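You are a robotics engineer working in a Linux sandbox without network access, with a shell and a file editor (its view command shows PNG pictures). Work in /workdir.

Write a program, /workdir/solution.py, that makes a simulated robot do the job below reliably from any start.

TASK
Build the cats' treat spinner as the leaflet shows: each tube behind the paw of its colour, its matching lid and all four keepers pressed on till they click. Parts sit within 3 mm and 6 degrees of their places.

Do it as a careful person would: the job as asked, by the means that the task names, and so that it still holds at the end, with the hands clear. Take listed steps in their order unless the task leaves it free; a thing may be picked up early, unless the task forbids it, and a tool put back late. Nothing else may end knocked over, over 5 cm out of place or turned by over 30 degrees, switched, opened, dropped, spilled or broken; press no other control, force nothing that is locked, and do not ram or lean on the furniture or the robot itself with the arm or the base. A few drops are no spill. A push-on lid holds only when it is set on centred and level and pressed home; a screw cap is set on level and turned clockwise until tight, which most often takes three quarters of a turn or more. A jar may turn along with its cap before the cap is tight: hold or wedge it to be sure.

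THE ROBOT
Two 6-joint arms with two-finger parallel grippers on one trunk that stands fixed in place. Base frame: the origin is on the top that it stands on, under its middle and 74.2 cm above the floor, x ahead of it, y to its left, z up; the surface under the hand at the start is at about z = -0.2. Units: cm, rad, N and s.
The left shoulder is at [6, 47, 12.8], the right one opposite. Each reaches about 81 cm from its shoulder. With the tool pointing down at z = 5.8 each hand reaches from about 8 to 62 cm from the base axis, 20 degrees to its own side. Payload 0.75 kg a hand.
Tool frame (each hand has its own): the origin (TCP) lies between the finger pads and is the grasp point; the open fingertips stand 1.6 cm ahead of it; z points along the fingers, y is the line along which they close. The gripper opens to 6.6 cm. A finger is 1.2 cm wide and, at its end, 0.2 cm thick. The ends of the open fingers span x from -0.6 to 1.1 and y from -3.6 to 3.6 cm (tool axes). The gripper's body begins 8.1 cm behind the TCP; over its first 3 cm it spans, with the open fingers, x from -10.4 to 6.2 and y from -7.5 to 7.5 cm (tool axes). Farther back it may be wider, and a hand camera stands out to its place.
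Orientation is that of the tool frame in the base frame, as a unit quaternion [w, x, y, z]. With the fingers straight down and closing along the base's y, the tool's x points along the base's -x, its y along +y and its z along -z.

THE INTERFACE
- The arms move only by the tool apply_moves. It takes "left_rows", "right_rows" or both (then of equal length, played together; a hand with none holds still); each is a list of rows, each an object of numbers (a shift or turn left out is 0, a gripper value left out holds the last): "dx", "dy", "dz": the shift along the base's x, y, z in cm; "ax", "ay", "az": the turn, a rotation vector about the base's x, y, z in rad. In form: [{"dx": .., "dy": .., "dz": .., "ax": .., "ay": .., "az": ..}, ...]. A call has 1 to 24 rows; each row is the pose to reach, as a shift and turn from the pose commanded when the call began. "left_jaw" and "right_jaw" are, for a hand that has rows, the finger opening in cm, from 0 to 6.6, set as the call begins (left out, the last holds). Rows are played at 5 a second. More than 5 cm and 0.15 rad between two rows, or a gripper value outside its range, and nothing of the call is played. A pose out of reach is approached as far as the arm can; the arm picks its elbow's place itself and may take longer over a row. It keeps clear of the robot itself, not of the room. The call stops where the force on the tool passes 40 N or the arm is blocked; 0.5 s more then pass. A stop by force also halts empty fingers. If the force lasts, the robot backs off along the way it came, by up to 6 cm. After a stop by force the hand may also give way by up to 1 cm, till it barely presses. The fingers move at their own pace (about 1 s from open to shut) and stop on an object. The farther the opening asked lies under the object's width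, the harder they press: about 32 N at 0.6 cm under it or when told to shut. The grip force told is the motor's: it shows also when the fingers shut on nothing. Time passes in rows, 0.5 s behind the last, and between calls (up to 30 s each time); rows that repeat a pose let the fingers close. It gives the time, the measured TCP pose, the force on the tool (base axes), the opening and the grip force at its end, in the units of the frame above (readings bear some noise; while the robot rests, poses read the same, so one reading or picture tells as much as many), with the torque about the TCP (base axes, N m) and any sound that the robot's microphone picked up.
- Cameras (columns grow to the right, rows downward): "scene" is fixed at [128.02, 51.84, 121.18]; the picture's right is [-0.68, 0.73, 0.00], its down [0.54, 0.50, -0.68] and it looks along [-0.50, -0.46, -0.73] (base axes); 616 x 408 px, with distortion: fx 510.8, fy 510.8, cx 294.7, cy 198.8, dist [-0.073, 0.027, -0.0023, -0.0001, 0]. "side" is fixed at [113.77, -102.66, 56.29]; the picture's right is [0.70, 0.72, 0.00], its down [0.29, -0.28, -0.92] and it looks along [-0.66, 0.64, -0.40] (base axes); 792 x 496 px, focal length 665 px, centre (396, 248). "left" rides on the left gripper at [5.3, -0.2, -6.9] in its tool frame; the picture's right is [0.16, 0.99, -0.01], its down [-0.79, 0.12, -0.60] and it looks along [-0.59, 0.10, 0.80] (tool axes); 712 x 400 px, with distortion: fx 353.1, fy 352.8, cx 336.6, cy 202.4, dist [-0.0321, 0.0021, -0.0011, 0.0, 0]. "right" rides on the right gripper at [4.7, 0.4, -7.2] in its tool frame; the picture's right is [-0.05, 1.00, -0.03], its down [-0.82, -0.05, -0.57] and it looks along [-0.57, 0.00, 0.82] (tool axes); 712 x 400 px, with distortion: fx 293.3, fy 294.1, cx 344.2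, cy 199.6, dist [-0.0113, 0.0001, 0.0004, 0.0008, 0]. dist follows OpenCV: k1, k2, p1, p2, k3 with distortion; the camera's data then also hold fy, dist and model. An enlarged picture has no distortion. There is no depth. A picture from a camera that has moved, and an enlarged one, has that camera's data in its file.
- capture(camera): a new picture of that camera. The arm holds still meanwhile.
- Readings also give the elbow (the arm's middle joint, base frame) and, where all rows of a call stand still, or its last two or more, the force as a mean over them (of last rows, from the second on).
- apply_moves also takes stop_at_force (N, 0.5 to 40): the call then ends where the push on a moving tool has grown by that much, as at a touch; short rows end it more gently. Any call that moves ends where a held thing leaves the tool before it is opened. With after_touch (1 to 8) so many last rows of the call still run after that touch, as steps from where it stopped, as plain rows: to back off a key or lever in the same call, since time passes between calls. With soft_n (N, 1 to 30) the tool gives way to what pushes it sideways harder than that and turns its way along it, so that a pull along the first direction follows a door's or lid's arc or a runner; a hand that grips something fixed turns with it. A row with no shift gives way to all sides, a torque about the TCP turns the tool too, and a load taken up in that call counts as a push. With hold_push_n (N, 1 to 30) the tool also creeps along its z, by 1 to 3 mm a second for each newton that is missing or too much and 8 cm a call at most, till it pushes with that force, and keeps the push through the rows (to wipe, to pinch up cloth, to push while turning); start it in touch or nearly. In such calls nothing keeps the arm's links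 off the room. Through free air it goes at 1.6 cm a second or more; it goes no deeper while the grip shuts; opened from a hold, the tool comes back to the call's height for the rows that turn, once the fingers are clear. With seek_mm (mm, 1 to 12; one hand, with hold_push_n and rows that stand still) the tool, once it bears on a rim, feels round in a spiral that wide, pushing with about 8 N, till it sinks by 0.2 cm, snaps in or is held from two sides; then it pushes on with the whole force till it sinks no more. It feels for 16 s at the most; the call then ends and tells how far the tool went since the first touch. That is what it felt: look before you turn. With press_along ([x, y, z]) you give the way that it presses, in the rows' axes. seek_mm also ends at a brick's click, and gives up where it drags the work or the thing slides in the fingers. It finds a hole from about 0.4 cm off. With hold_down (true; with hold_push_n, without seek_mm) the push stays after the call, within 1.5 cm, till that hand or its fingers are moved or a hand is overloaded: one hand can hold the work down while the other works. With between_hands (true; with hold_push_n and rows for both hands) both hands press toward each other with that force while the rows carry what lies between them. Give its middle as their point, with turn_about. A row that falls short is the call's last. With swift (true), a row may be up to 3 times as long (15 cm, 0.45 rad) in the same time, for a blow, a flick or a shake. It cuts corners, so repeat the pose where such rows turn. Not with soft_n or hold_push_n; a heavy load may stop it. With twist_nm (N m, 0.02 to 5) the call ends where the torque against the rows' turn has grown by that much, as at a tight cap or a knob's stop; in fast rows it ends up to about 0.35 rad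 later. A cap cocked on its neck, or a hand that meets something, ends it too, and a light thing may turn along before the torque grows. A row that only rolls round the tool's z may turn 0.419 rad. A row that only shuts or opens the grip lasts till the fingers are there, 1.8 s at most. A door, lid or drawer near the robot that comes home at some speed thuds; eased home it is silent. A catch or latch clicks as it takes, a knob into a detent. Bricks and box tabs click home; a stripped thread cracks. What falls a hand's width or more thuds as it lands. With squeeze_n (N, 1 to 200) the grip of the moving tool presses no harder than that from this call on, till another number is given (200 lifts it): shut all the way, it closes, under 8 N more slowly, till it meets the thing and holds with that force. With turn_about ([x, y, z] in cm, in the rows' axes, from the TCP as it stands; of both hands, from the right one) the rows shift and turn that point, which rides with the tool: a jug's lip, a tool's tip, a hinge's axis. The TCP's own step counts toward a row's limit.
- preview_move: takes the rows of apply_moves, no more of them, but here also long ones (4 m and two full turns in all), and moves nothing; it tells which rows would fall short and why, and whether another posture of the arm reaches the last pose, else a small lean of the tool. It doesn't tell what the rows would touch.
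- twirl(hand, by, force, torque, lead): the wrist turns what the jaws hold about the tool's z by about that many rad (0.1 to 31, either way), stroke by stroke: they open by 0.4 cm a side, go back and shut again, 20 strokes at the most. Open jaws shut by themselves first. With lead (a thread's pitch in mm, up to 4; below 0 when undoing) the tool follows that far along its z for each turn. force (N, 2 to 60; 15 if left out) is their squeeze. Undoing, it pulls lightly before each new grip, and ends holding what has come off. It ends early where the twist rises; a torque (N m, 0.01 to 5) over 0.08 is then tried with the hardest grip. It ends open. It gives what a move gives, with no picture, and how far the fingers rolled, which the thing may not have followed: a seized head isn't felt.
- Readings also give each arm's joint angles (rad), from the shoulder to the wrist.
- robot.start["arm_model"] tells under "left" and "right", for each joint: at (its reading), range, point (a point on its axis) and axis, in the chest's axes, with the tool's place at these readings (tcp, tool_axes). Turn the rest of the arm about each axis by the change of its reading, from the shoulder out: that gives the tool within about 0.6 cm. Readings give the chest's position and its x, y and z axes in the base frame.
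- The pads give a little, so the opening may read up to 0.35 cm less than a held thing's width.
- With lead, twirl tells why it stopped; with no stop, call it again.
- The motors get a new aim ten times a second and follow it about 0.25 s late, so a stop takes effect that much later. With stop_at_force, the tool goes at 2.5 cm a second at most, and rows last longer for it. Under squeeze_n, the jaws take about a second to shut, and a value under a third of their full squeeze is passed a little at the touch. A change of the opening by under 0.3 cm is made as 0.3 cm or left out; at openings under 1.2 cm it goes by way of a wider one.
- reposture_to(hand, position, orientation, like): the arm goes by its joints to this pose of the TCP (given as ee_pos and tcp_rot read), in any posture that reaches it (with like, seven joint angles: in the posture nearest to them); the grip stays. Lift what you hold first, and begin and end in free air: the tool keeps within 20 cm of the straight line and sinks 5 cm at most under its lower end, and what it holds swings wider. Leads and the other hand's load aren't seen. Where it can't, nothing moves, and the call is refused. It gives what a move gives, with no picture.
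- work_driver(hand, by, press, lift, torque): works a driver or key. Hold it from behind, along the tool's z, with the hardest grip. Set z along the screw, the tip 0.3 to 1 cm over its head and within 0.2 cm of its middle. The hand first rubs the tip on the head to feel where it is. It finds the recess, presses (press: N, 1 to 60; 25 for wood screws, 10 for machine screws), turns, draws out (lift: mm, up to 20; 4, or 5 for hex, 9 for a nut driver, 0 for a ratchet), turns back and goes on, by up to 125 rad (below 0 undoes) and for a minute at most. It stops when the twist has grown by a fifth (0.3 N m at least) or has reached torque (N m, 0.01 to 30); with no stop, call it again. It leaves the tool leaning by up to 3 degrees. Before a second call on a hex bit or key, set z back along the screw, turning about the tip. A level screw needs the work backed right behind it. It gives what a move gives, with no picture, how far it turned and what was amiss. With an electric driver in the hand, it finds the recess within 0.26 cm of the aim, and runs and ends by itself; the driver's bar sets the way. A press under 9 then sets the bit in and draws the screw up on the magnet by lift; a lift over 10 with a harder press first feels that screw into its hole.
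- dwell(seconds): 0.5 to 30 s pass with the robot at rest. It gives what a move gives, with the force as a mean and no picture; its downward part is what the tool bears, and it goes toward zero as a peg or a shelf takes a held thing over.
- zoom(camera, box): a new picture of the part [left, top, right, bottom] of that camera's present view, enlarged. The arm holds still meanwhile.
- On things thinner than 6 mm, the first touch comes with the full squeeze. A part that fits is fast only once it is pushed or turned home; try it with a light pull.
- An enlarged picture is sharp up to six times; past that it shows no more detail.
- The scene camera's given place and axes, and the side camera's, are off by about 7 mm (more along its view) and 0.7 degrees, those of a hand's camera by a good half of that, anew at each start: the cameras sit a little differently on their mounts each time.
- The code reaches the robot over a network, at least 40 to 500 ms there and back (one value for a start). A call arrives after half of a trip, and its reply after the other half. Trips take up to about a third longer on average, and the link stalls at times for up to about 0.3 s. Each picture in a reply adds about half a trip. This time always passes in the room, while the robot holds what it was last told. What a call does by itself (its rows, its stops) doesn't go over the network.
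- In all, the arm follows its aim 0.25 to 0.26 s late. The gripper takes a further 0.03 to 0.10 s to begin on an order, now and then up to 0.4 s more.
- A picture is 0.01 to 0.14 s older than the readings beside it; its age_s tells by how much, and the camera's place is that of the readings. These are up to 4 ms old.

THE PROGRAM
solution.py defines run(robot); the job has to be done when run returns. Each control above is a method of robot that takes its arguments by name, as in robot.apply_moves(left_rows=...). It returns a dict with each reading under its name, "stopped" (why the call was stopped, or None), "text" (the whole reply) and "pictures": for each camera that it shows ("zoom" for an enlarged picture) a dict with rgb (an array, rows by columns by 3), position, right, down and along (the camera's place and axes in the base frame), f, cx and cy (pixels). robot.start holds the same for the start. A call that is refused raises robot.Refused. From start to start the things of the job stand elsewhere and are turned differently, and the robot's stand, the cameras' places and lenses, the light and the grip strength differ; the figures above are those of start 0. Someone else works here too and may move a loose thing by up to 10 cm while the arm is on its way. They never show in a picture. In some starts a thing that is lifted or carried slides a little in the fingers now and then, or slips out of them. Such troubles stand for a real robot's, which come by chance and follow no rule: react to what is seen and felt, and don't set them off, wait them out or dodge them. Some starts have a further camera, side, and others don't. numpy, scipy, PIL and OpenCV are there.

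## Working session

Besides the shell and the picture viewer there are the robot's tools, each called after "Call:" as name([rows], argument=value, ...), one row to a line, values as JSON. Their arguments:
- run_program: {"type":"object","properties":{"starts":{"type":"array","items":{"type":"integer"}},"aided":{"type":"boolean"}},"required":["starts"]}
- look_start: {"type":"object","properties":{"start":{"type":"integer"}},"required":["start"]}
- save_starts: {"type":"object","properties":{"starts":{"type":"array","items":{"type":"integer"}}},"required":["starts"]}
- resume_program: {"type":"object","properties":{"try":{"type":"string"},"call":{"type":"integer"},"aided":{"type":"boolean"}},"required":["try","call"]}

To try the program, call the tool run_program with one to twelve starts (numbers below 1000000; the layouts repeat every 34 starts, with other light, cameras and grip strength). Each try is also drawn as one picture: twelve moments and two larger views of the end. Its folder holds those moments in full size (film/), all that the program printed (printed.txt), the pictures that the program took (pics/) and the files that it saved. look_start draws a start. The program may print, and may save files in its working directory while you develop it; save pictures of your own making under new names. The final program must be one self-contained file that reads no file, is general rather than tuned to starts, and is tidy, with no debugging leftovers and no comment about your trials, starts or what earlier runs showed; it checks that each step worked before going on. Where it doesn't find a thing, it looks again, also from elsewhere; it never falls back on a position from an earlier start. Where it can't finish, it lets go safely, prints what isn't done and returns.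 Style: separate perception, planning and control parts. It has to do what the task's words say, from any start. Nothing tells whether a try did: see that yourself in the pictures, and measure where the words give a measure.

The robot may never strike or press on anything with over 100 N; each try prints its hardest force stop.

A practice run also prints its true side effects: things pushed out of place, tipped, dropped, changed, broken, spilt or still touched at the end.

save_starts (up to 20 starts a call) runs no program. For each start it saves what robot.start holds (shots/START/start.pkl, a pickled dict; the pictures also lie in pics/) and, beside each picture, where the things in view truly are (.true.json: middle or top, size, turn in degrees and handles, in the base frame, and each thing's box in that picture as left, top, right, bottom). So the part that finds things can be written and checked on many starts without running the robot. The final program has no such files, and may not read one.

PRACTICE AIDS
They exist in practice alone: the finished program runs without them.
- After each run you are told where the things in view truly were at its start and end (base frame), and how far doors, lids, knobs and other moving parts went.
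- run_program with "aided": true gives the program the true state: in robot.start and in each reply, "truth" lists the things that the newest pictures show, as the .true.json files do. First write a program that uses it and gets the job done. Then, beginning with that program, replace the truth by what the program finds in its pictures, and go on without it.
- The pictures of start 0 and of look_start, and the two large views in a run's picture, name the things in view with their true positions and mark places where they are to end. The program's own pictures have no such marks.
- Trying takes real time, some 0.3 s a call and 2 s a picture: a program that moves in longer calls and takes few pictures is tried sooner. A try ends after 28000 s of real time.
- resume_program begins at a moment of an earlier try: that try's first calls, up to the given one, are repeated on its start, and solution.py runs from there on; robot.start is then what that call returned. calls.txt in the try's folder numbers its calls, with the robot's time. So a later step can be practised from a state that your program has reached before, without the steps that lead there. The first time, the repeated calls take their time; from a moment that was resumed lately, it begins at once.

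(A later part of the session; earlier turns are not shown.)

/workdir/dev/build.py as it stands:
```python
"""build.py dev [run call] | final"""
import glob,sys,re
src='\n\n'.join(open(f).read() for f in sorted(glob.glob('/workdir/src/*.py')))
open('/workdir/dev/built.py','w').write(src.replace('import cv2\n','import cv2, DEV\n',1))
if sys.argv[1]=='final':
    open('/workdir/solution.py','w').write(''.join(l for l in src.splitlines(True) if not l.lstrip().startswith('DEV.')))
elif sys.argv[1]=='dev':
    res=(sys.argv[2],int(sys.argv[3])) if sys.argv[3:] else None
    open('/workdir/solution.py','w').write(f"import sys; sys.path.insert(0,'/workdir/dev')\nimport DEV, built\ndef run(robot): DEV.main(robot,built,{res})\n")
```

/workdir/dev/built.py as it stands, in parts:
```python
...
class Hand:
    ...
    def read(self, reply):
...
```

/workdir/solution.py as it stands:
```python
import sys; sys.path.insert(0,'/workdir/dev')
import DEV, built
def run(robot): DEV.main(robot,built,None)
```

```bash
cd /workdir; dev/sum 055; grep -E "SYNC|refused" runs/055*/log.txt | head -20; dev/ends 055
```

```text
055_start340018 s=1.04 bL12 uR33!W7 uR24 uR33 uR33 tL42 tL33 tL12 kR33p14 kR24p18 kR24 
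   [c509 l71] Trouble: the keeper sticks in its holder.
   kR24p14 kR0> kR33p14 lL42!W97p9 lL33p18 lL12!W111!W113!B113p14 END calls 955 real 1771 cpu 167 MB 583
055_start340019 s=1.01 bR12 bR0 uR0 uR0 uR12 uR24 tL42 tL33 tL24 kR0p18 kR12p18 kR24p14 kR33p14 lL42!W88!W89!W90p14 lL33p9 lL33!W101p9 END calls 794 real 1288 cpu 147 MB 521
055_start340021 s=.97 bR12 lL24> lR12 uR24 uR12 uR12 uR0 tL24 tL42 tL42> tR42 kR33p18 kR24!B84!B86p14 kR12!W92p18 kR12!W99p14 lL33 
   [c735 l104] Trouble: the lid is not seen where it should be.
   [c759 l104] FOUND lid [54.25 14.69 .09] .72 [.73 .54] TRUE err [-.02 -.1 -.02] tilt 0 foot,top [.52 1.85]
   lL24p14 lL42p9 lR12p9 END calls 941 real 1663 cpu 201 MB 549
055_start340023 s=.95 bR0 lL33> lR24 uR42 uR24 uR24 uR0 tL33 tL42 tL50 kR42p14 kR33p18 kR24p14 kR12p18 lL24p9 lL42p14 lR12!W113!W114!W115!B115p14 END calls 869 real 1762 cpu 176 MB 626
055_start340024 s=.97 bR24 lL12> lR24 uR0 uR0 uR24 uR24 tL12> tR24 tL42 tL24 kR0p18 kR0p18 kR12p14 kR33p14 lR12!W105!W106!W107!B107p9 lL42p14 lL24p18 END calls 981 real 1862 cpu 193 MB 530
055_start340025 s=1.0 bR0 tL33> tR0 lL12> lR24 uR42 uR24 uR24 uR0 tL33 tL42 tR0 kR33p14 kR24!W87p14 kR12p18 kR12p18 lL33 
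   [c743 l107] Trouble: the lid is not seen where it should be.
   [c770 l107] FOUND lid [54.96 27.49 -.04] .48 [.7 .54] TRUE err [-.05 -.11 -.08] tilt 0 foot,top [.5 1.8]
   lL33p14 lL42p18 lR12!W127!W128p14 END calls 946 real 1562 cpu 222 MB 577
```

View /workdir/view/ends.png

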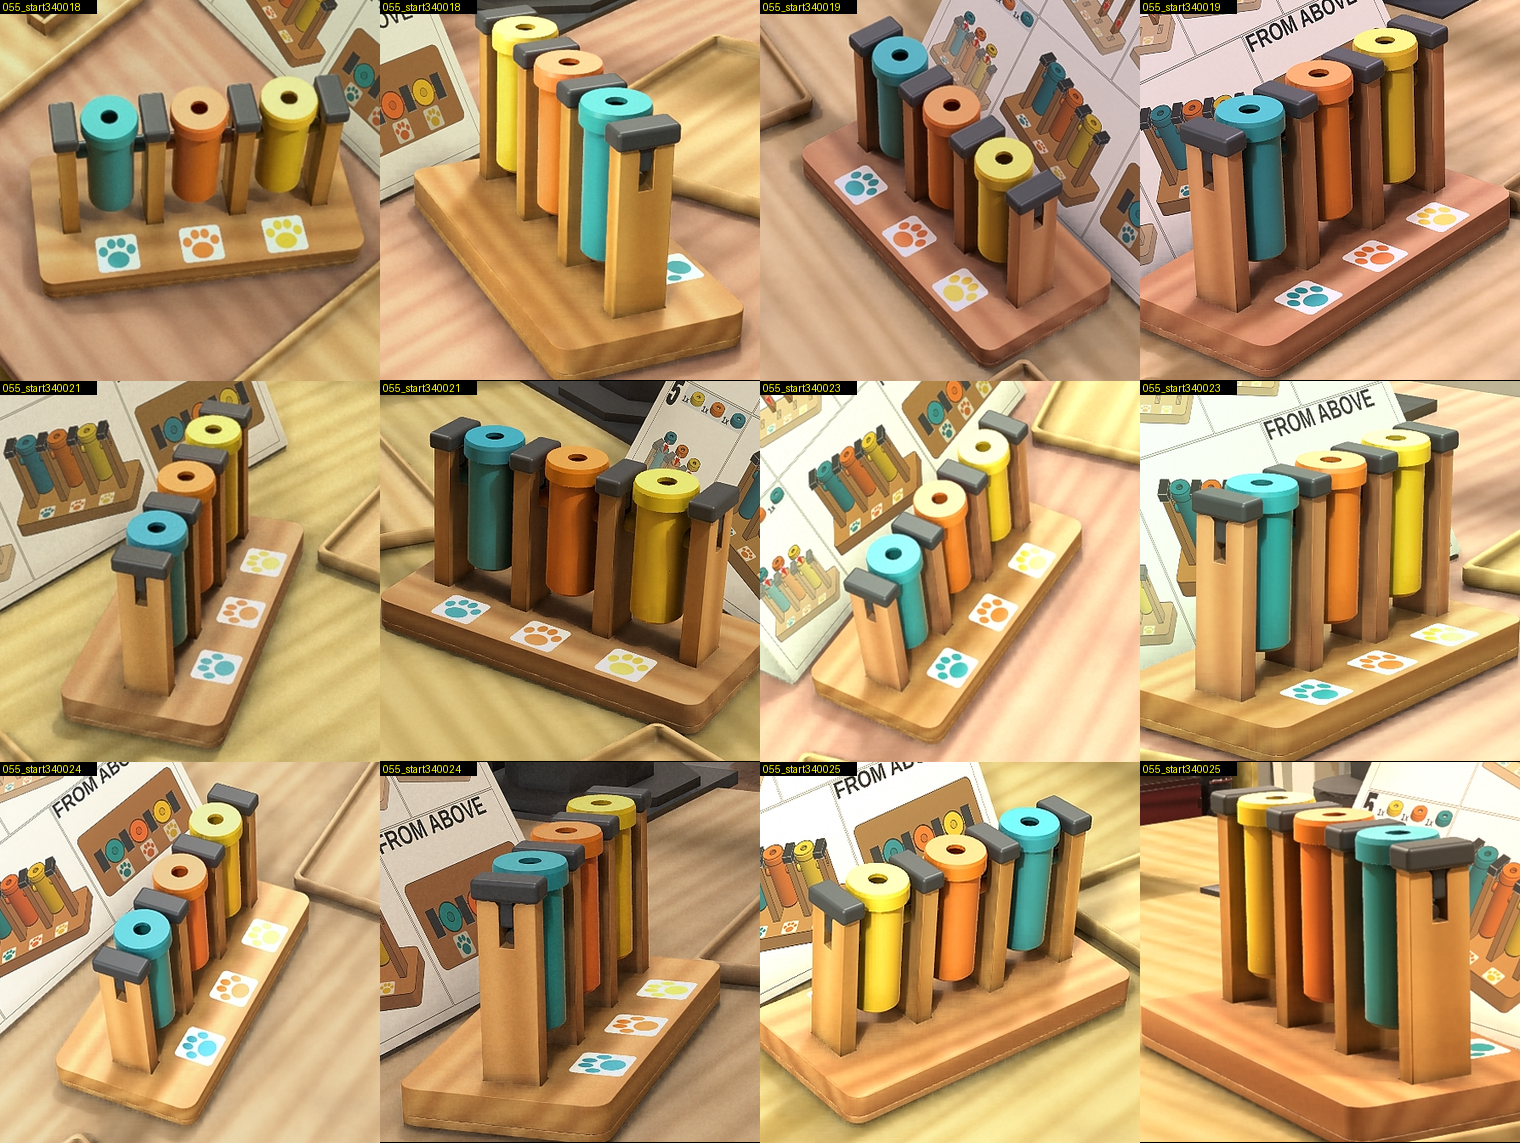

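```bash
cd /workdir; awk '/look 110 /,/look 120 /' runs/055_start340023/log.txt | cut -c1-220; echo -----; awk '/look 102 /,/look 111 /' runs/055_start340024/log.txt | cut -c1-220
```

```text
  look 110 c800 t=1188 own 0.45 tool [-0.    0.01 -0.01] lid [0.79 0.82 0.68]
== ckpt 800 t=1188 real 1569
plan lid take [inf  0.] (0, 0, 0) put [3.32 0.02] direct 0.05
  route 1 3 [2.95 1.79] 82.49
  look 111 c806 t=1200 own 0.71 tool [ 0.02  0.   -0.01] board [0.74 0.75 0.75] tube [0.76 0.68 0.27] moved 0.11 lid [0.67 0.8  0.66]
  part-goal [0.11 0.35 2.46] [-0.57 -1.36 -0.43] grip [ 0.12 -0.01 -0.06 -0.95 -0.21  0.21] base lean 0.8 TRUE err [ 0.   -0.05  0.02] tilt 1 foot,top [16.45 17.82]
  settle 0 [ 0.02  0.12  0.11  0.32  0.05 -0.05]
  look 112 c810 t=1205 own 0.73 tool [-0.01 -0.01 -0.03] board [0.74 0.75 0.71] tube [0.69 0.69 0.29] moved 0.15 lid [0.65 0.74 0.66]
  part-goal [0.   0.14 1.35] [-0.13  0.05  0.14] grip [ 0.09 -0.01 -0.03 -1.2  -0.4   0.26] base lean 0.73 TRUE err [-0.06 -0.04 -0.08] tilt 1 foot,top [15.29 16.66]
  settle 1 [ 0.02  0.04  0.1   0.01 -0.14  0.01]
  step [-0.   -0.04  0.03]
  step [-0.06 -0.02  0.06]
  step [-0.02  0.03  0.08]
  step [0.08 0.28 0.14]
  sink [ 0.05 -0.26  0.33] [3.5, 4.3, 7.6]
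  WIDE [0.59 0.12 0.76 0.72] [0.59 0.69 0.55 0.74]
  look 113 c820 t=1220 own 0.53 tool [0.08 0.05 0.11] board [0.55 0.6  0.71] moved 0.15 tube [0.78 0.86 0.14] moved 0.59 lid [0.47 0.34 0.72]
  part-goal [0.08 0.09 0.  ] [ -7.75 -12.39   0.01] grip [ 0.03  0.03  0.08 -0.05 -2.01 -0.01] base lean 15.74 TRUE err [-0.12 -0.08 -0.21] tilt 1 foot,top [14.24 15.61]
  sink [-0.01 -0.25  0.22] [-7.2, -5.4, 1.7]
  WIDE [0.67 0.48 0.67 0.72] [0.66 0.71 0.67 0.75]
  look 114 c824 t=1225 own 0.53 tool [-0.02  0.1   0.04] board [0.61 0.71 0.66] tube [0.73 0.8  0.32] moved 0.56 lid [0.61 0.74 0.66]
  part-goal [0.09 0.13 0.2 ] [ -3.65 -14.24  -0.13] grip [ 0.09 -0.01 -0.09 -0.91  1.03  0.15] base lean 13.59 TRUE err [-0.07 -0.06  0.03] tilt 0 foot,top [14.24 15.61]
  sink [ 0.07 -0.3   0.34] [3.5, 4.2, 5.0]
  WIDE [0.54 0.13 0.77 0.7 ] [0.55 0.48 0.58 0.74]
  look 115 c828 t=1230 own 0.53 tool [0.02 0.12 0.02] board [0.51 0.55 0.71] moved 0.11 tube [0.23 0.85 0.14] moved 0.77 lid [0.62 0.28 0.73]
  part-goal [-0.12  0.65  0.22] [ -5.83 -11.6   -0.71] grip [ 0.04  0.02  0.04  0.13 -0.96 -0.09] base lean 14.66 TRUE err [-0.1  -0.17 -0.11] tilt 3 foot,top [14.13 15.71]
  BLOCKED [-0.12  0.65  0.22]
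  look 116 c832 t=1235 own 0.74 tool [-0.    0.   -0.04] board [0.77 0.75 0.72] moved 0.19 tube [0.69 0.62 0.16] moved 0.14 lid [0.7  0.75 0.66]
  part-goal [0.08 0.29 1.57] [ 0.43 -1.43 -0.42] grip [ 0.09  0.   -0.03 -1.1  -0.15  0.16] base lean 0.99 TRUE err [-0.01 -0.02 -0.04] tilt 1 foot,top [15.5  16.88]
  settle 0 [-0.08  0.03 -0.01  0.21  0.13  0.02]
  look 117 c836 t=1240 own 0.70 tool [ 0.   -0.01 -0.01] board [0.77 0.77 0.73] tube [0.71 0.62 0.19] moved 0.13 lid [0.63 0.74 0.63]
  part-goal [-0.1   0.03  1.47] [ 0.16 -0.3   0.02] grip [ 0.07  0.01 -0.02 -1.16 -0.15  0.17] base lean 0.81 TRUE err [-0.02 -0.03 -0.04] tilt 1 foot,top [15.5  16.88]
  settle 0 [ 0.05 -0.06  0.06  0.08 -0.18 -0.31]
  step [-0.08 -0.08 -0.05]
  step [-0.05  0.04  0.07]
  step [-0.04  0.02 -0.04]
  step [-0.14 -0.11 -0.04]
  sink [-0.04 -0.02  0.02] [6.1, 6.3, 2.3]
  look 118 c845 t=1253 own 0.76 tool [-0.01  0.01 -0.02] board [0.71 0.74 0.65] tube [0.87 0.71 0.29] lid [0.66 0.74 0.71]
  part-goal [0.03 0.06 0.06] [ 0.02 -0.51  0.01] grip [ 0.07  0.01 -0.03 -1.13  0.15  0.17] base lean 0.82 TRUE err [-0.03 -0.04 -0.07] tilt 1 foot,top [13.92 15.29]
   > 848 1262.8 apply_moves {'right_rows': 5} [ 44.84 -12.34  13.74] F [-1.0, -0.4, 18.7] w 4.09 heard: snap
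  press 14 True [-1.0, -0.4, 18.7] [-0.1  -0.13 -0.16]
  look 119 c855 t=1269 own 0.69 tool [-0.03 -0.01 -0.08] board [0.76 0.76 0.72] lid [0.82 0.83 0.79] moved 0.32
  RELEASED [-0.02  0.03  2.4 ] 0.72 TRUE err [0.02 0.05 0.03] tilt 0 foot,top [13.82 15.19]
== ckpt 855 t=1269 real 1744
  route 1 1 [4. 4.] 0.26
  route 1 2 [4. 4.] 77.88
  seated upright [0.74 0.78] [40.  52.9] [-0.03  0.04  0.01 -0.03 -0.08 -0.61]
  seated upright [0.84 0.91] [76.4 81.8] [ 0.01 -0.02  0.02  0.    0.2   0.26]
  seated upright [0.77 0.79] [42.  52.4] [-0.02  0.03  0.   -0.    0.02 -0.85]
  seated upright [0.76 0.81] [40.  49.8] [-0.02  0.01 -0.02 -0.03 -0.03 -0.21]
  seated keeper [0.85 0.87] [29. 27.] [ 0.08 -0.01 -0.01 -0.05  0.01 -0.09]
  seated keeper [0.76 0.91] [30. 28.] [ 0.08 -0.02  0.    0.09 -0.11 -0.09]
  seated keeper [0.79 0.75] [42. 44.] [ 0.1   0.02 -0.   -0.22  0.12 -0.34]
  seated keeper [0.74 0.83] [30. 29.] [ 0.02  0.02 -0.01 -0.03 -0.1  -0.56]
  seated tube [0.95 0.68] [26.93 37.  ] [ 0.05 -0.02  0.04  0.45  0.26  0.75]
  seated tube [0.92 0.76] [25.96 34.  ] [-0.07  0.11  0.19 -0.22 -0.83  0.02]
  seated tube [0.98 0.82] [24. 31.] [-0.04  0.11  0.18  0.04 -0.87  0.48]
  seated lid [0.81 0.85] [48.4 47.2] [-0.03 -0.03  0.01  0.08  0.52 -0.  ]
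  seated lid [0.59 0.81] [49.14 47.52] [ 0.    0.03  0.   -0.22 -0.02  0.  ]
  seated lid [0.78 0.85] [51.6 46.6] [ 0.01  0.01  0.    0.15  0.27 -0.  ]
END calls 869 real 1762 cpu 176 MB 626
-----
  look 102 c803 t=1078 own 0.64 tool [-0.04  0.02 -0.05] lid [0.   0.78 0.69]
== ckpt 803 t=1078 real 1508
plan lid take [inf  0.] (0, 0, 0) put [ inf 0.02] direct 0.05
  route 1 3 [2.95 1.81] 47.59
  look 103 c808 t=1083 own 0.73 tool [-0.03  0.    0.05] board [0.83 0.78 0.78] tube [0.76 0.74 0.55] lid [0.74 0.82 0.66]
  part-goal [0.08 0.14 2.99] [-0.04 -0.34  0.18] grip [-0.    0.   -0.11 -0.37 -0.82  0.08] base lean 0.46 TRUE err [-0.13  0.06  0.01] tilt 1 foot,top [16.94 18.27]
  settle 0 [ 0.05 -0.1   0.03 -0.14 -0.15 -0.37]
  look 104 c812 t=1086 own 0.73 tool [-0.03  0.   -0.03] board [0.83 0.78 0.78] tube [0.73 0.67 0.37] lid [0.72 0.78 0.65]
  part-goal [0.11 0.08 1.44] [ 0.16 -0.19  0.52] grip [-0.02 -0.01 -0.07 -0.79 -0.85  0.17] base lean 0.64 TRUE err [-0.14  0.02 -0.03] tilt 1 foot,top [15.4  16.73]
  settle 0 [-0.09  0.07 -0.02 -0.03 -0.07  0.23]
  step [-0.   -0.04 -0.02]
  step [-0.01 -0.08  0.07]
  step [ 0.03 -0.01  0.15]
  step [ 0.08 -0.01  0.29]
  sink [0.17 0.15 0.36] [-0.9, -0.1, 13.0]
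  WIDE [0.78 0.1  0.72 0.84] [0.81 0.72 0.68 0.89]
  look 105 c821 t=1096 own 0.64 tool [ 0.1  -0.06 -0.05] board [0.86 0.77 0.75] tube [0.7  0.85 0.12] moved 0.67 lid [0.57 0.73 0.71]
  part-goal [-0.16 -0.05  0.27] [12.22  3.77  0.03] grip [-0.05  0.   -0.11  0.36  0.24 -0.06] base lean 13.74 TRUE err [-0.1  -0.04 -0.06] tilt 1 foot,top [14.27 15.71]
  sink [0.26 0.09 0.45] [-1.9, -1.0, 13.9]
  WIDE [0.77 0.14 0.73 0.84] [0.8  0.72 0.66 0.89]
  look 106 c825 t=1100 own 0.63 tool [ 0.18 -0.09 -0.08] board [0.85 0.76 0.78] tube [0.7  0.87 0.1 ] moved 0.71 lid [0.34 0.79 0.73]
  part-goal [-0.27 -0.13  0.31] [12.61  2.22  1.03] grip [-0.05  0.   -0.12  0.4   0.37 -0.07] base lean 13.24 TRUE err [-0.02 -0.19 -0.01] tilt 2 foot,top [14.27 15.71]
  sink [0.25 0.06 0.44] [-1.7, -1.2, 14.4]
  WIDE [0.71 0.14 0.7  0.84] [0.79 0.72 0.67 0.88]
  look 107 c829 t=1103 own 0.63 tool [ 0.19 -0.1  -0.08] board [0.85 0.74 0.74] tube [0.71 0.85 0.02] moved 0.74 lid [0.33 0.81 0.73]
  part-goal [-0.34 -0.17  0.32] [12.97  2.16  0.1 ] grip [-0.03  0.   -0.14  0.33  0.55 -0.06] base lean 13.64 TRUE err [ 0.   -0.22 -0.01] tilt 2 foot,top [14.27 15.71]
  BLOCKED [-0.34 -0.17  0.32]
  look 108 c833 t=1106 own 0.72 tool [ 0.03 -0.04 -0.  ] board [0.84 0.8  0.72] tube [0.7  0.14 0.23] moved 0.14 lid [0.71 0.71 0.67]
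  part-goal [-0.24  0.25  1.6 ] [-4.67 -1.81  0.33] grip [-0.05  0.01 -0.09 -0.65  0.19  0.15] base lean 5.81 TRUE err [-0.12  0.11 -0.08] tilt 1 foot,top [15.5  16.94]
  settle 0 [-0.07  0.05  0.03 -0.02  0.16 -0.1 ]
  look 109 c837 t=1109 own 0.74 tool [-0.01 -0.02 -0.03] board [0.85 0.79 0.77] tube [0.62 0.44 0.44] moved 0.10 lid [0.63 0.75 0.67]
  part-goal [ 0.1  -0.48  1.42] [ 4.8  -0.05 -0.15] grip [ 0.02  0.02 -0.09 -0.07 -1.25  0.02] base lean 0.4 TRUE err [-0.05  0.05 -0.05] tilt 5 foot,top [15.19 16.84]
  settle 0 [ 0.01 -0.09 -0.04 -0.04 -0.16 -0.28]
  look 110 c841 t=1112 own 0.73 tool [0.02 0.   0.01] board [0.84 0.79 0.81] tube [0.71 0.63 0.35] moved 0.12 lid [0.65 0.78 0.66]
  part-goal [0.07 0.05 1.5 ] [0.57 1.25 0.5 ] grip [-0.05  0.   -0.08 -0.76 -0.12  0.16] base lean 0.61 TRUE err [-0.09  0.12 -0.07] tilt 1 foot,top [15.4  16.73]
  settle 0 [ 0.02  0.01  0.01  0.02 -0.01  0.03]
  step [ 0.11  0.08 -0.06]
  step [-0.03  0.04 -0.01]
  step [-0.02 -0.05  0.03]
  step [ 0.11 -0.    0.04]
  sink [-0.03 -0.13  0.06] [5.7, 3.6, 2.6]
  look 111 c850 t=1122 own 0.69 tool [-0.04  0.02 -0.01] board [0.86 0.78 0.8 ] tube [0.78 0.66 0.34] moved 0.14 lid [0.71 0.77 0.73]
```

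```bash
cd /workdir; python3 - <<'E'
import cv2,numpy as np
ims=[cv2.imread(f'runs/055_start340023/look/{k:03d}.jpg') for k in (112,113,114,115)]
w=max(i.shape[1] for i in ims)
ims=[np.pad(i,((0,0),(0,w-i.shape[1]),(0,0))) for i in ims]
m=np.vstack(ims); cv2.imwrite('view/lid_case.png',cv2.resize(m,None,fx=.8,fy=.8,interpolation=cv2.INTER_AREA))
E
```

```text
(no output)
```

View /workdir/view/lid_case.png

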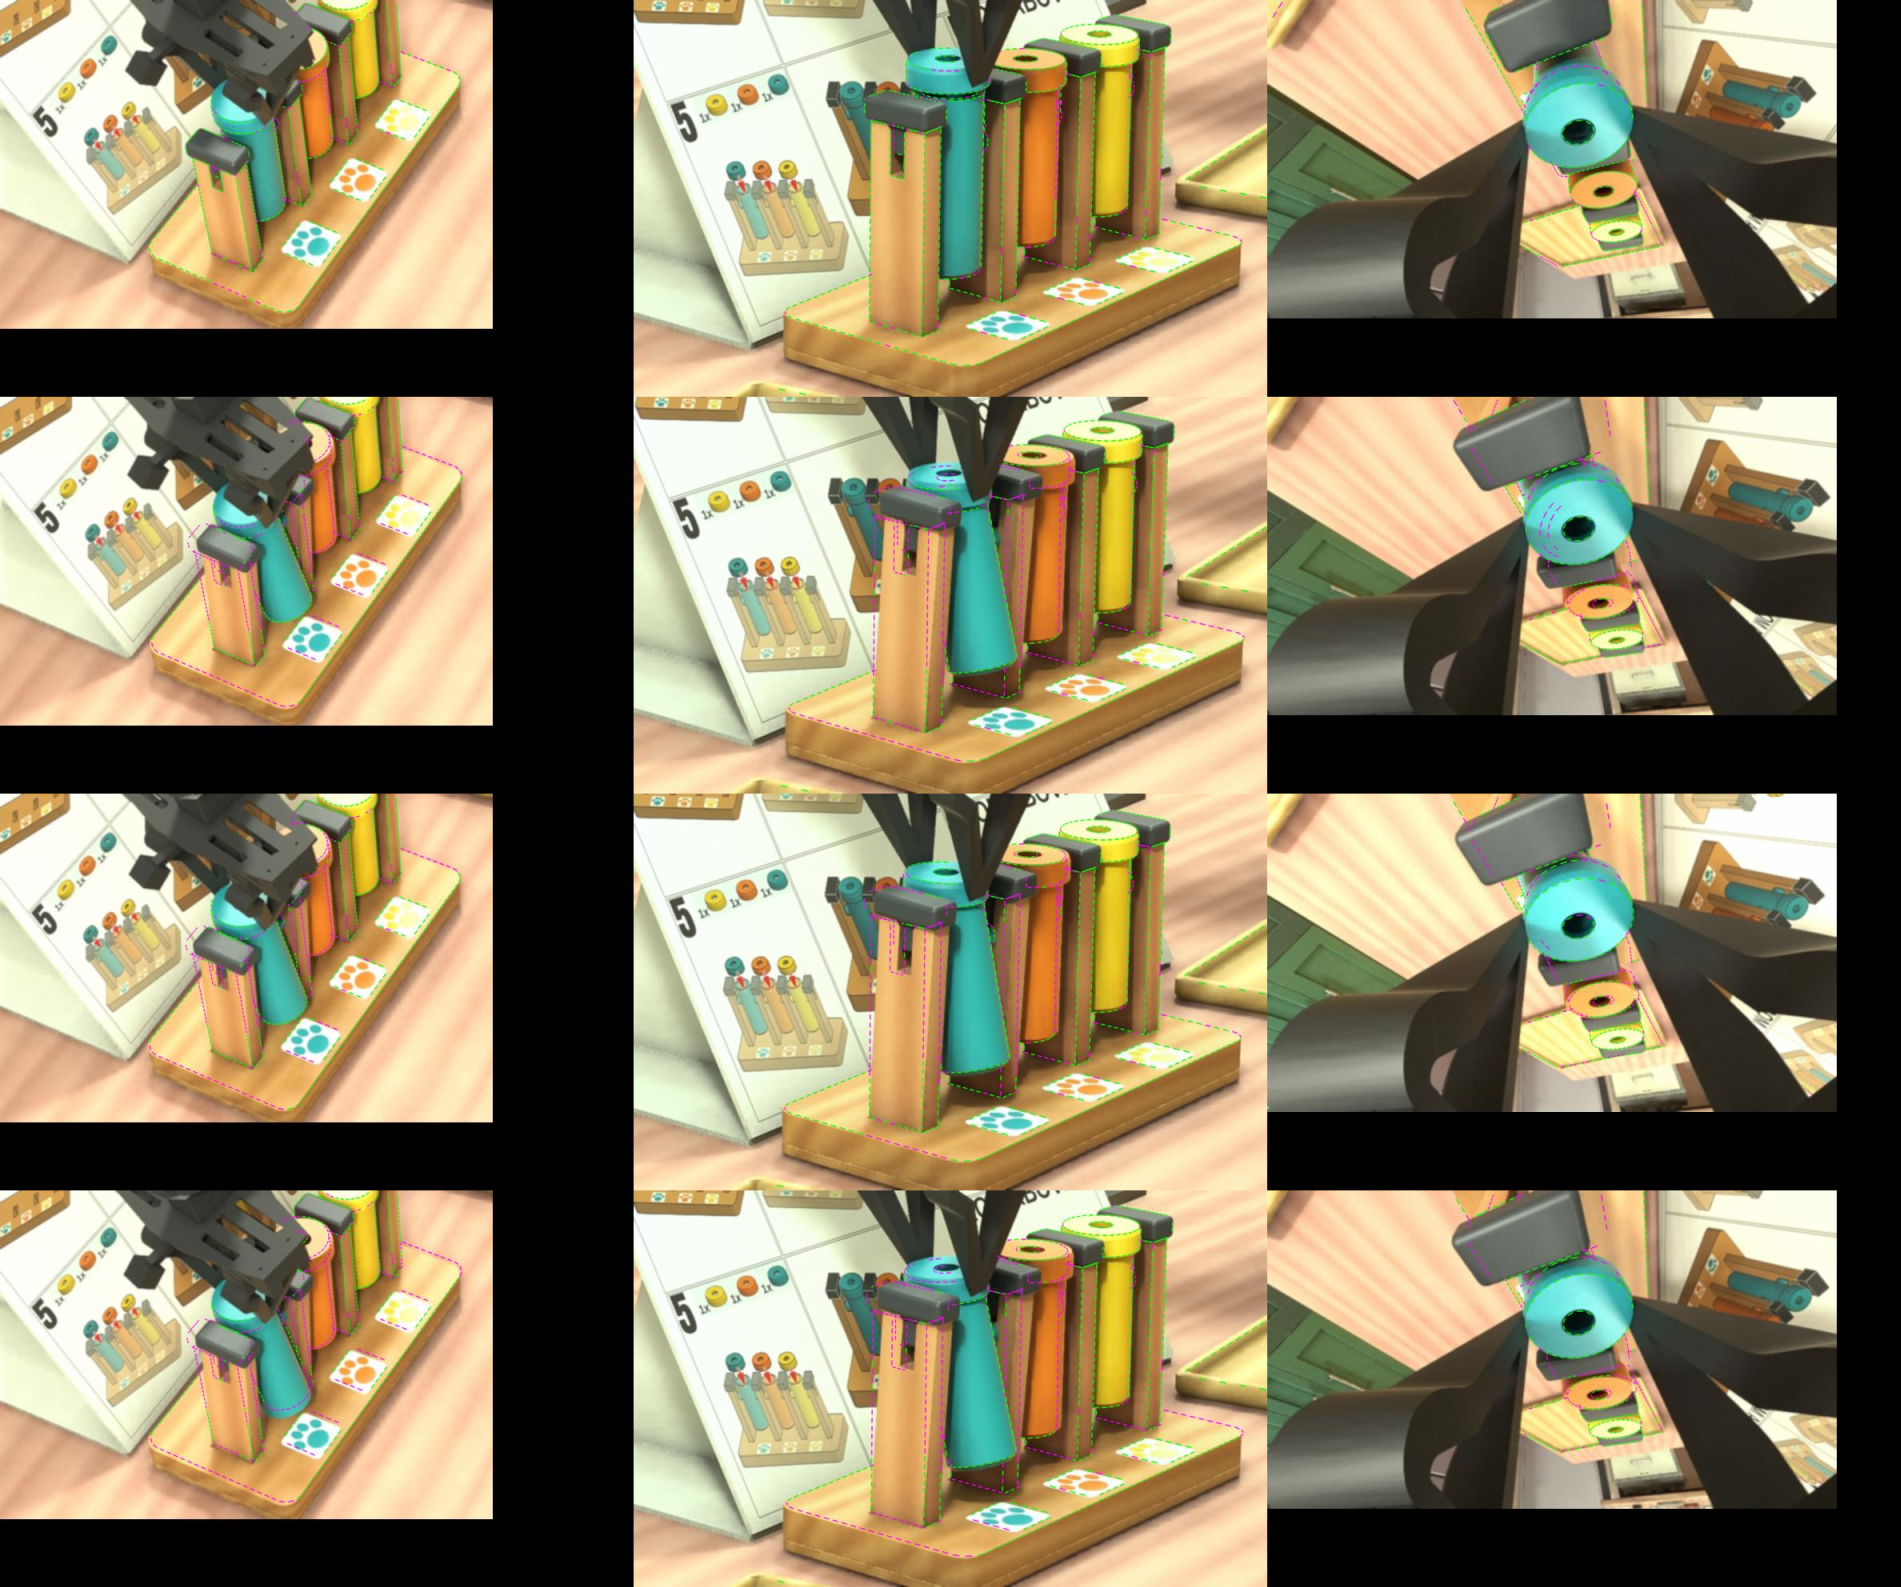

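```bash
cd /workdir/dev; python3 build.py final; cd ..; grep -c DEV solution.py; awk 'length>100' solution.py | wc -l; wc -l solution.py; python3 -m pyflakes solution.py 2>&1 | head; python3 -c "import ast;ast.parse(open('solution.py').read())"; grep -nE "open\(|truth|pickle|imread|imwrite|np\.load|print\(" solution.py; md5sum solution.py; cp solution.py safe_056.py; cp -r src data/src_056; python3 -c "print([ (s, s%34) for s in (510026,510028,510031,510032,510006,510001)])"
```

```text
0
0
2794 solution.py
python3.13: No module named pyflakes
2760:                print(f"Trouble: {trouble}.")
2783:                print(f"Not done: {which} {seat.kind} {fault}.")
2791:        print(f"Not done: nothing is built, since {trouble}.")
42f7e23c0888147b181cd584a7210ee0  solution.py
[(510026, 26), (510028, 28), (510031, 31), (510032, 32), (510006, 6), (510001, 1)]
```

Call:
run_program(starts=[510026,510028,510031,510032,510006,510001])

```text
start 510026: the program ran to its end; ended at 1489 s after 863 calls; force stops 0; side effects: none; picture: runs/056_start510026/film.png
truly, at the start (base frame, cm): spinner board middle [53.9, -10.3, 0.4], turned 95.0 degrees; slotted upright middle [48.0, -51.9, 6.1], turned -96.0 degrees; slotted upright middle [48.7, -45.5, 6.1], turned -96.0 degrees; slotted upright middle [48.4, -36.6, 6.1], turned -104.0 degrees; slotted upright middle [50.1, -32.7, 6.1], turned -96.0 degrees; treat tube middle [49.9, 21.2, 4.6], turned -147.0 degrees; treat tube middle [50.4, 31.1, 4.6], turned -37.0 degrees; treat tube middle [50.1, 13.3, 4.6], turned 81.0 degrees; black keeper middle [59.5, -53.2, 1.1], turned 84.0 degrees; black keeper middle [59.5, -44.5, 1.1], turned -104.0 degrees; black keeper middle [60.9, -40.4, 1.1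], turned -96.0 degrees; black keeper middle [61.6, -34.0, 1.1], turned -96.0 degrees; tube lid middle [60.2, 29.6, 0.3], turned 1.0 degrees; tube lid middle [61.6, 14.5, 0.3], turned 82.0 degrees; tube lid middle [61.5, 20.4, 0.3], turned 61.0 degrees; green shorts middle [31.4, -71.2, 2.7], its own corners (two of the hem, then the upper outer ends) [[27.5, -76.2, -0.4], [38.5, -73.9, -0.4], [40.2, -76.1, 2.0], [27.4, -80.3, -0.1]], the middle of its top edge [39.9, -71.8, 4.0], 19% lying open
truly, at the end (base frame, cm): spinner board middle [42.2, -10.1, 0.4], turned 111.0 degrees; slotted upright middle [38.4, -0.2, 6.4], turned -69.0 degrees; slotted upright middle [40.9, -6.7, 6.4], turned -69.0 degrees; slotted upright middle [43.4, -13.3, 6.4], turned -69.0 degrees; slotted upright middle [46.0, -19.9, 6.4], turned -69.0 degrees; treat tube middle [44.7, -16.6, 8.9], turned -69.0 degrees; treat tube middle [42.2, -10.1, 8.9], turned -69.0 degrees; treat tube middle [39.6, -3.5, 8.9], turned 111.0 degrees; black keeper middle [43.4, -13.3, 12.8], turned 111.0 degrees; black keeper middle [46.0, -19.9, 12.8], turned -68.0 degrees; black keeper middle [40.9, -6.7, 12.8], turned -69.0 degrees; black keeper middle [38.4, -0.2, 12.8], turned -69.0 degrees; tube lid middle [44.7, -16.6, 13.6], turned 5.0 degrees; tube lid middle [42.2, -10.1, 13.6], turned 73.0 degrees; tube lid middle [39.6, -3.5, 13.6], turned 37.0 degrees; green shorts middle [31.4, -71.2, 2.7], its own corners (two of the hem, then the upper outer ends) [[27.5, -76.2, -0.4], [38.5, -73.9, -0.4], [40.2, -76.1, 2.0], [27.4, -80.3, -0.1]], the middle of its top edge [39.9, -71.8, 4.0], 19% lying open

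start 510028: the program ran to its end; ended at 1145 s after 842 calls; force stops 0; side effects: none; picture: runs/056_start510028/film.png
truly, at the start (base frame, cm): spinner board middle [49.0, -9.3, 0.4], turned 89.0 degrees; slotted upright middle [43.7, -52.1, 6.5], turned -91.0 degrees; slotted upright middle [43.9, -45.3, 6.5], turned -91.0 degrees; slotted upright middle [44.0, -38.5, 6.5], turned -91.0 degrees; slotted upright middle [43.6, -28.9, 6.5], turned -81.0 degrees; treat tube middle [46.0, 13.4, 4.8], turned -10.0 degrees; treat tube middle [47.5, 22.7, 4.8], turned 0.0 degrees; treat tube middle [48.3, 30.1, 4.8], turned 118.0 degrees; black keeper middle [54.5, -54.7, 1.1], turned -68.0 degrees; black keeper middle [56.2, -45.5, 1.2], turned 89.0 degrees; black keeper middle [58.1, -38.7, 1.1], turned 5.0 degrees; black keeper middle [56.5, -31.9, 1.2], turned 89.0 degrees; tube lid middle [59.7, 29.6, 0.2], turned 89.0 degrees; tube lid middle [58.1, 19.5, 0.2], turned 128.0 degrees; tube lid middle [56.8, 13.5, 0.2], turned -136.0 degrees; treat spinner leaflet middle [18.8, -1.5, 11.6], turned 87.0 degrees
truly, at the end (base frame, cm): spinner board middle [37.0, -9.4, 0.4], turned 98.0 degrees; slotted upright middle [38.5, -20.6, 6.8], turned 98.0 degrees; slotted upright middle [37.5, -13.2, 6.8], turned 98.0 degrees; slotted upright middle [36.5, -5.7, 6.8], turned 98.0 degrees; slotted upright middle [35.5, 1.7, 6.8], turned 98.0 degrees; treat tube middle [38.0, -16.8, 9.5], turned -83.0 degrees; treat tube middle [37.1, -9.5, 9.5], turned -82.0 degrees; treat tube middle [36.0, -2.1, 9.5], turned 97.0 degrees; black keeper middle [38.5, -20.6, 13.6], turned 99.0 degrees; black keeper middle [37.5, -13.2, 13.6], turned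 98.0 degrees; black keeper middle [35.5, 1.7, 13.6], turned 98.0 degrees; black keeper middle [36.5, -5.7, 13.6], turned 99.0 degrees; tube lid middle [38.0, -16.8, 14.5], turned 42.0 degrees; tube lid middle [37.1, -9.5, 14.5], turned 63.0 degrees; tube lid middle [36.0, -2.1, 14.5], turned -157.0 degrees; green shorts middle [26.8, -70.9, 2.6], its own corners (two of the hem, then the upper outer ends) [[22.8, -75.8, -0.5], [33.8, -73.9, -0.5], [35.4, -76.2, 2.0], [22.5, -80.0, -0.1]], the middle of its top edge [35.3, -71.9, 3.9], 19% lying open

start 510031: the program ran to its end; ended at 1232 s after 854 calls; force stops 0; side effects: none; picture: runs/056_start510031/film.png
truly, at the start (base frame, cm): spinner board middle [54.2, -10.3, 1.1], turned 147.0 degrees; slotted upright middle [46.4, -51.1, 6.7], turned -92.0 degrees; slotted upright middle [46.7, -44.8, 6.7], turned -92.0 degrees; slotted upright middle [46.7, -40.9, 6.7], turned -84.0 degrees; slotted upright middle [47.2, -32.3, 6.7], turned -92.0 degrees; treat tube middle [52.2, 23.0, 5.3], turned 82.0 degrees; treat tube middle [48.1, 14.7, 5.3], turned -102.0 degrees; treat tube middle [48.8, 33.1, 5.3], turned -31.0 degrees; black keeper middle [57.6, -51.5, 1.9], turned -2.0 degrees; black keeper middle [57.9, -45.3, 1.9], turned -92.0 degrees; black keeper middle [56.7, -40.7, 1.8], turned -124.0 degrees; black keeper middle [58.4, -32.8, 1.9], turned 88.0 degrees; tube lid middle [59.7, 21.4, 1.0], turned -94.0 degrees; tube lid middle [58.6, 15.3, 1.0], turned 88.0 degrees; tube lid middle [60.0, 28.8, 1.0], turned -16.0 degrees; treat spinner leaflet middle [22.0, -1.2, 12.3], turned 94.0 degrees
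truly, at the end (base frame, cm): spinner board middle [39.0, -5.5, 1.1], turned 94.0 degrees; slotted upright middle [39.7, -15.7, 7.0], turned -86.0 degrees; slotted upright middle [38.7, -2.1, 7.0], turned -86.0 degrees; slotted upright middle [38.2, 4.7, 7.0], turned -86.0 degrees; slotted upright middle [39.2, -8.9, 7.0], turned -86.0 degrees; treat tube middle [39.4, -12.3, 9.5], turned 94.0 degrees; treat tube middle [39.0, -5.5, 9.4], turned -86.0 degrees; treat tube middle [38.5, 1.3, 9.4], turned -85.0 degrees; black keeper middle [38.2, 4.7, 13.2], turned 94.0 degrees; black keeper middle [38.7, -2.1, 13.2], turned 94.0 degrees; black keeper middle [39.7, -15.7, 13.2], turned -86.0 degrees; black keeper middle [39.2, -8.9, 13.2], turned 94.0 degrees; tube lid middle [39.4, -12.3, 14.0], turned 180.0 degrees; tube lid middle [39.0, -5.5, 14.0], turned 63.0 degrees; tube lid middle [38.5, 1.3, 14.0], turned -71.0 degrees; green shorts middle [29.6, -71.7, 3.5], its own corners (two of the hem, then the upper outer ends) [[25.6, -76.6, 0.4], [36.6, -74.7, 0.4], [38.3, -77.0, 2.8], [25.3, -80.8, 0.7]], the middle of its top edge [38.2, -72.7, 4.8], 20% lying open

start 510032: the program ran to its end; ended at 1594 s after 1138 calls; force stops 0; side effects: none; picture: runs/056_start510032/film.png
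truly, at the start (base frame, cm): spinner board middle [47.8, -14.6, 0.5], turned -23.0 degrees; slotted upright middle [46.6, -56.0, 6.3], turned -82.0 degrees; slotted upright middle [45.8, -49.6, 6.3], turned -83.0 degrees; slotted upright middle [45.0, -43.2, 6.3], turned -82.0 degrees; slotted upright middle [44.1, -36.8, 6.3], turned -82.0 degrees; treat tube middle [44.0, 14.4, 4.7], turned -75.0 degrees; treat tube middle [38.4, 5.0, 4.7], turned 12.0 degrees; treat tube middle [39.7, 22.2, 4.7], turned -10.0 degrees; black keeper middle [58.2, -54.5, 1.3], turned 98.0 degrees; black keeper middle [56.5, -50.7, 1.2], turned 88.0 degrees; black keeper middle [56.5, -41.7, 1.3], turned 113.0 degrees; black keeper middle [55.6, -35.3, 1.3], turned 98.0 degrees; tube lid middle [52.6, 25.9, 0.4], turned -115.0 degrees; tube lid middle [54.1, 13.2, 0.4], turned 56.0 degrees; tube lid middle [51.7, 7.4, 0.4], turned -104.0 degrees; treat spinner tray middle [46.2, 15.3, 0.0], turned 95.0 degrees
truly, at the end (base frame, cm): spinner board middle [38.0, -15.8, 0.5], turned -73.0 degrees; slotted upright middle [34.8, -5.6, 6.6], turned -73.0 degrees; slotted upright middle [36.9, -12.4, 6.6], turned -73.0 degrees; slotted upright middle [39.0, -19.2, 6.6], turned -73.0 degrees; slotted upright middle [41.1, -25.9, 6.6], turned 108.0 degrees; treat tube middle [35.8, -9.1, 9.1], turned -73.0 degrees; treat tube middle [38.1, -15.8, 9.1], turned -73.0 degrees; treat tube middle [40.0, -22.5, 9.1], turned 107.0 degrees; black keeper middle [41.1, -25.9, 13.0], turned 109.0 degrees; black keeper middle [36.9, -12.4, 13.0], turned -73.0 degrees; black keeper middle [34.8, -5.6, 13.0], turned 108.0 degrees; black keeper middle [39.1, -19.2, 13.0], turned 107.0 degrees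; tube lid middle [35.8, -9.1, 13.8], turned 152.0 degrees; tube lid middle [38.1, -15.8, 13.8], turned 8.0 degrees; tube lid middle [40.0, -22.5, 13.8], turned -118.0 degrees; green shorts middle [30.6, -77.2, 2.9], its own corners (two of the hem, then the upper outer ends) [[27.1, -82.4, -0.3], [37.9, -79.3, -0.3], [39.8, -81.5, 2.2], [27.3, -86.6, 0.0]], the middle of its top edge [39.2, -77.2, 4.1], 19% lying open
Trouble: the keeper sticks in its holder.

start 510006: the program ran to its end; ended at 1059 s after 955 calls; force stops 0; side effects: none; picture: runs/056_start510006/film.png
truly, at the start (base frame, cm): spinner board middle [47.9, 2.3, 0.4], turned -154.0 degrees; slotted upright middle [47.1, -43.0, 6.0], turned -81.0 degrees; slotted upright middle [46.1, -36.8, 6.0], turned -81.0 degrees; slotted upright middle [45.2, -30.6, 6.0], turned -81.0 degrees; slotted upright middle [44.2, -24.4, 6.0], turned -81.0 degrees; treat tube middle [41.5, 26.6, 4.6], turned -46.0 degrees; treat tube middle [37.0, 19.0, 4.6], turned 93.0 degrees; treat tube middle [36.6, 39.0, 4.6], turned 21.0 degrees; black keeper middle [58.8, -39.3, 1.1], turned -66.0 degrees; black keeper middle [57.2, -35.1, 1.2], turned -93.0 degrees; black keeper middle [56.3, -28.9, 1.2], turned 99.0 degrees; black keeper middle [55.4, -22.8, 1.2], turned 99.0 degrees; tube lid middle [50.1, 20.4, 0.3], turned -179.0 degrees; tube lid middle [50.8, 26.6, 0.3], turned 2.0 degrees; tube lid middle [47.9, 39.0, 0.3], turned -160.0 degrees; treat spinner leaflet middle [18.1, 4.3, 11.8], turned 97.0 degrees
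truly, at the end (base frame, cm): spinner board middle [40.4, -2.1, 0.4], turned -109.0 degrees; slotted upright middle [41.5, 1.1, 6.3], turned -108.0 degrees; slotted upright middle [39.3, -5.3, 6.3], turned -109.0 degrees; slotted upright middle [37.1, -11.8, 6.3], turned -108.0 degrees; slotted upright middle [43.7, 7.6, 6.3], turned 71.0 degrees; treat tube middle [42.6, 4.4, 8.7], turned -109.0 degrees; treat tube middle [40.4, -2.1, 8.7], turned 72.0 degrees; treat tube middle [38.2, -8.5, 8.7], turned -109.0 degrees; black keeper middle [37.1, -11.8, 12.5], turned 72.0 degrees; black keeper middle [43.7, 7.6, 12.5], turned -109.0 degrees; black keeper middle [39.3, -5.3, 12.5], turned 70.0 degrees; black keeper middle [41.5, 1.1, 12.5], turned 73.0 degrees; tube lid middle [42.6, 4.4, 13.3], turned 102.0 degrees; tube lid middle [40.4, -2.1, 13.3], turned -77.0 degrees; tube lid middle [38.2, -8.5, 13.3], turned -179.0 degrees; green shorts middle [31.7, -64.8, 2.8], its own corners (two of the hem, then the upper outer ends) [[28.4, -70.1, -0.3], [39.0, -66.8, -0.3], [41.0, -68.8, 2.1], [28.6, -74.4, 0.1]], the middle of its top edge [40.3, -64.6, 4.1], 19% lying open
Trouble: the keeper is not seen where it should be.
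Trouble: no hand can bring the keeper to its place.

start 510001: the program ran to its end; ended at 1055 s after 895 calls; force stops 0; side effects: none; picture: runs/056_start510001/film.png
truly, at the start (base frame, cm): spinner board middle [54.1, 0.6, 0.7], turned 170.0 degrees; slotted upright middle [51.4, -38.7, 6.8], turned -88.0 degrees; slotted upright middle [51.2, -31.9, 6.8], turned -88.0 degrees; slotted upright middle [50.8, -22.5, 6.8], turned -103.0 degrees; slotted upright middle [50.8, -18.4, 6.8], turned -88.0 degrees; treat tube middle [44.0, 25.9, 5.1], turned 12.0 degrees; treat tube middle [49.9, 36.9, 5.1], turned -132.0 degrees; treat tube middle [50.1, 45.5, 5.1], turned 163.0 degrees; black keeper middle [63.6, -38.4, 1.5], turned 92.0 degrees; black keeper middle [63.4, -31.6, 1.5], turned 92.0 degrees; black keeper middle [63.6, -23.1, 1.5], turned -177.0 degrees; black keeper middle [63.0, -18.0, 1.5], turned 92.0 degrees; tube lid middle [58.4, 23.2, 0.5], turned -133.0 degrees; tube lid middle [58.4, 31.5, 0.5], turned 85.0 degrees; tube lid middle [61.2, 43.4, 0.5], turned 145.0 degrees; green shorts middle [36.4, -60.5, 2.9], its own corners (two of the hem, then the upper outer ends) [[32.7, -65.6, -0.1], [43.6, -62.9, -0.1], [45.4, -65.1, 2.3], [32.7, -69.9, 0.2]], the middle of its top edge [45.0, -60.8, 4.3], 20% lying open
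truly, at the end (base frame, cm): spinner board middle [49.5, 3.7, 0.7], turned 141.0 degrees; slotted upright middle [40.8, 10.7, 7.1], turned -39.0 degrees; slotted upright middle [46.6, 6.0, 7.1], turned -39.0 degrees; slotted upright middle [52.4, 1.3, 7.1], turned -39.0 degrees; slotted upright middle [58.2, -3.2, 7.1], turned -39.0 degrees; treat tube middle [55.4, -0.9, 9.7], turned -38.0 degrees; treat tube middle [49.5, 3.6, 9.7], turned 141.0 degrees; treat tube middle [43.7, 8.3, 9.7], turned 141.0 degrees; black keeper middle [46.6, 6.0, 13.8], turned 141.0 degrees; black keeper middle [52.4, 1.3, 13.8], turned 141.0 degrees; black keeper middle [40.8, 10.7, 13.8], turned 140.0 degrees; black keeper middle [58.2, -3.2, 13.8], turned 141.0 degrees; tube lid middle [55.4, -0.9, 14.7], turned -128.0 degrees; tube lid middle [49.5, 3.6, 14.7], turned 94.0 degrees; tube lid middle [43.7, 8.3, 14.7], turned 135.0 degrees; green shorts middle [36.4, -60.5, 2.9], its own corners (two of the hem, then the upper outer ends) [[32.7, -65.6, -0.1], [43.6, -62.9, -0.1], [45.4, -65.1, 2.3], [32.7, -69.9, 0.2]], the middle of its top edge [45.0, -60.8, 4.3], 20% lying open
Trouble: the keeper is not seen where it should be.
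```

```bash
cd /workdir; grep -H "" runs/056*/printed.txt; dev/ends 056
```

```text
runs/056_start510001/printed.txt:Trouble: the keeper is not seen where it should be.
runs/056_start510006/printed.txt:Trouble: the keeper is not seen where it should be.
runs/056_start510006/printed.txt:Trouble: no hand can bring the keeper to its place.
runs/056_start510032/printed.txt:Trouble: the keeper sticks in its holder.
```

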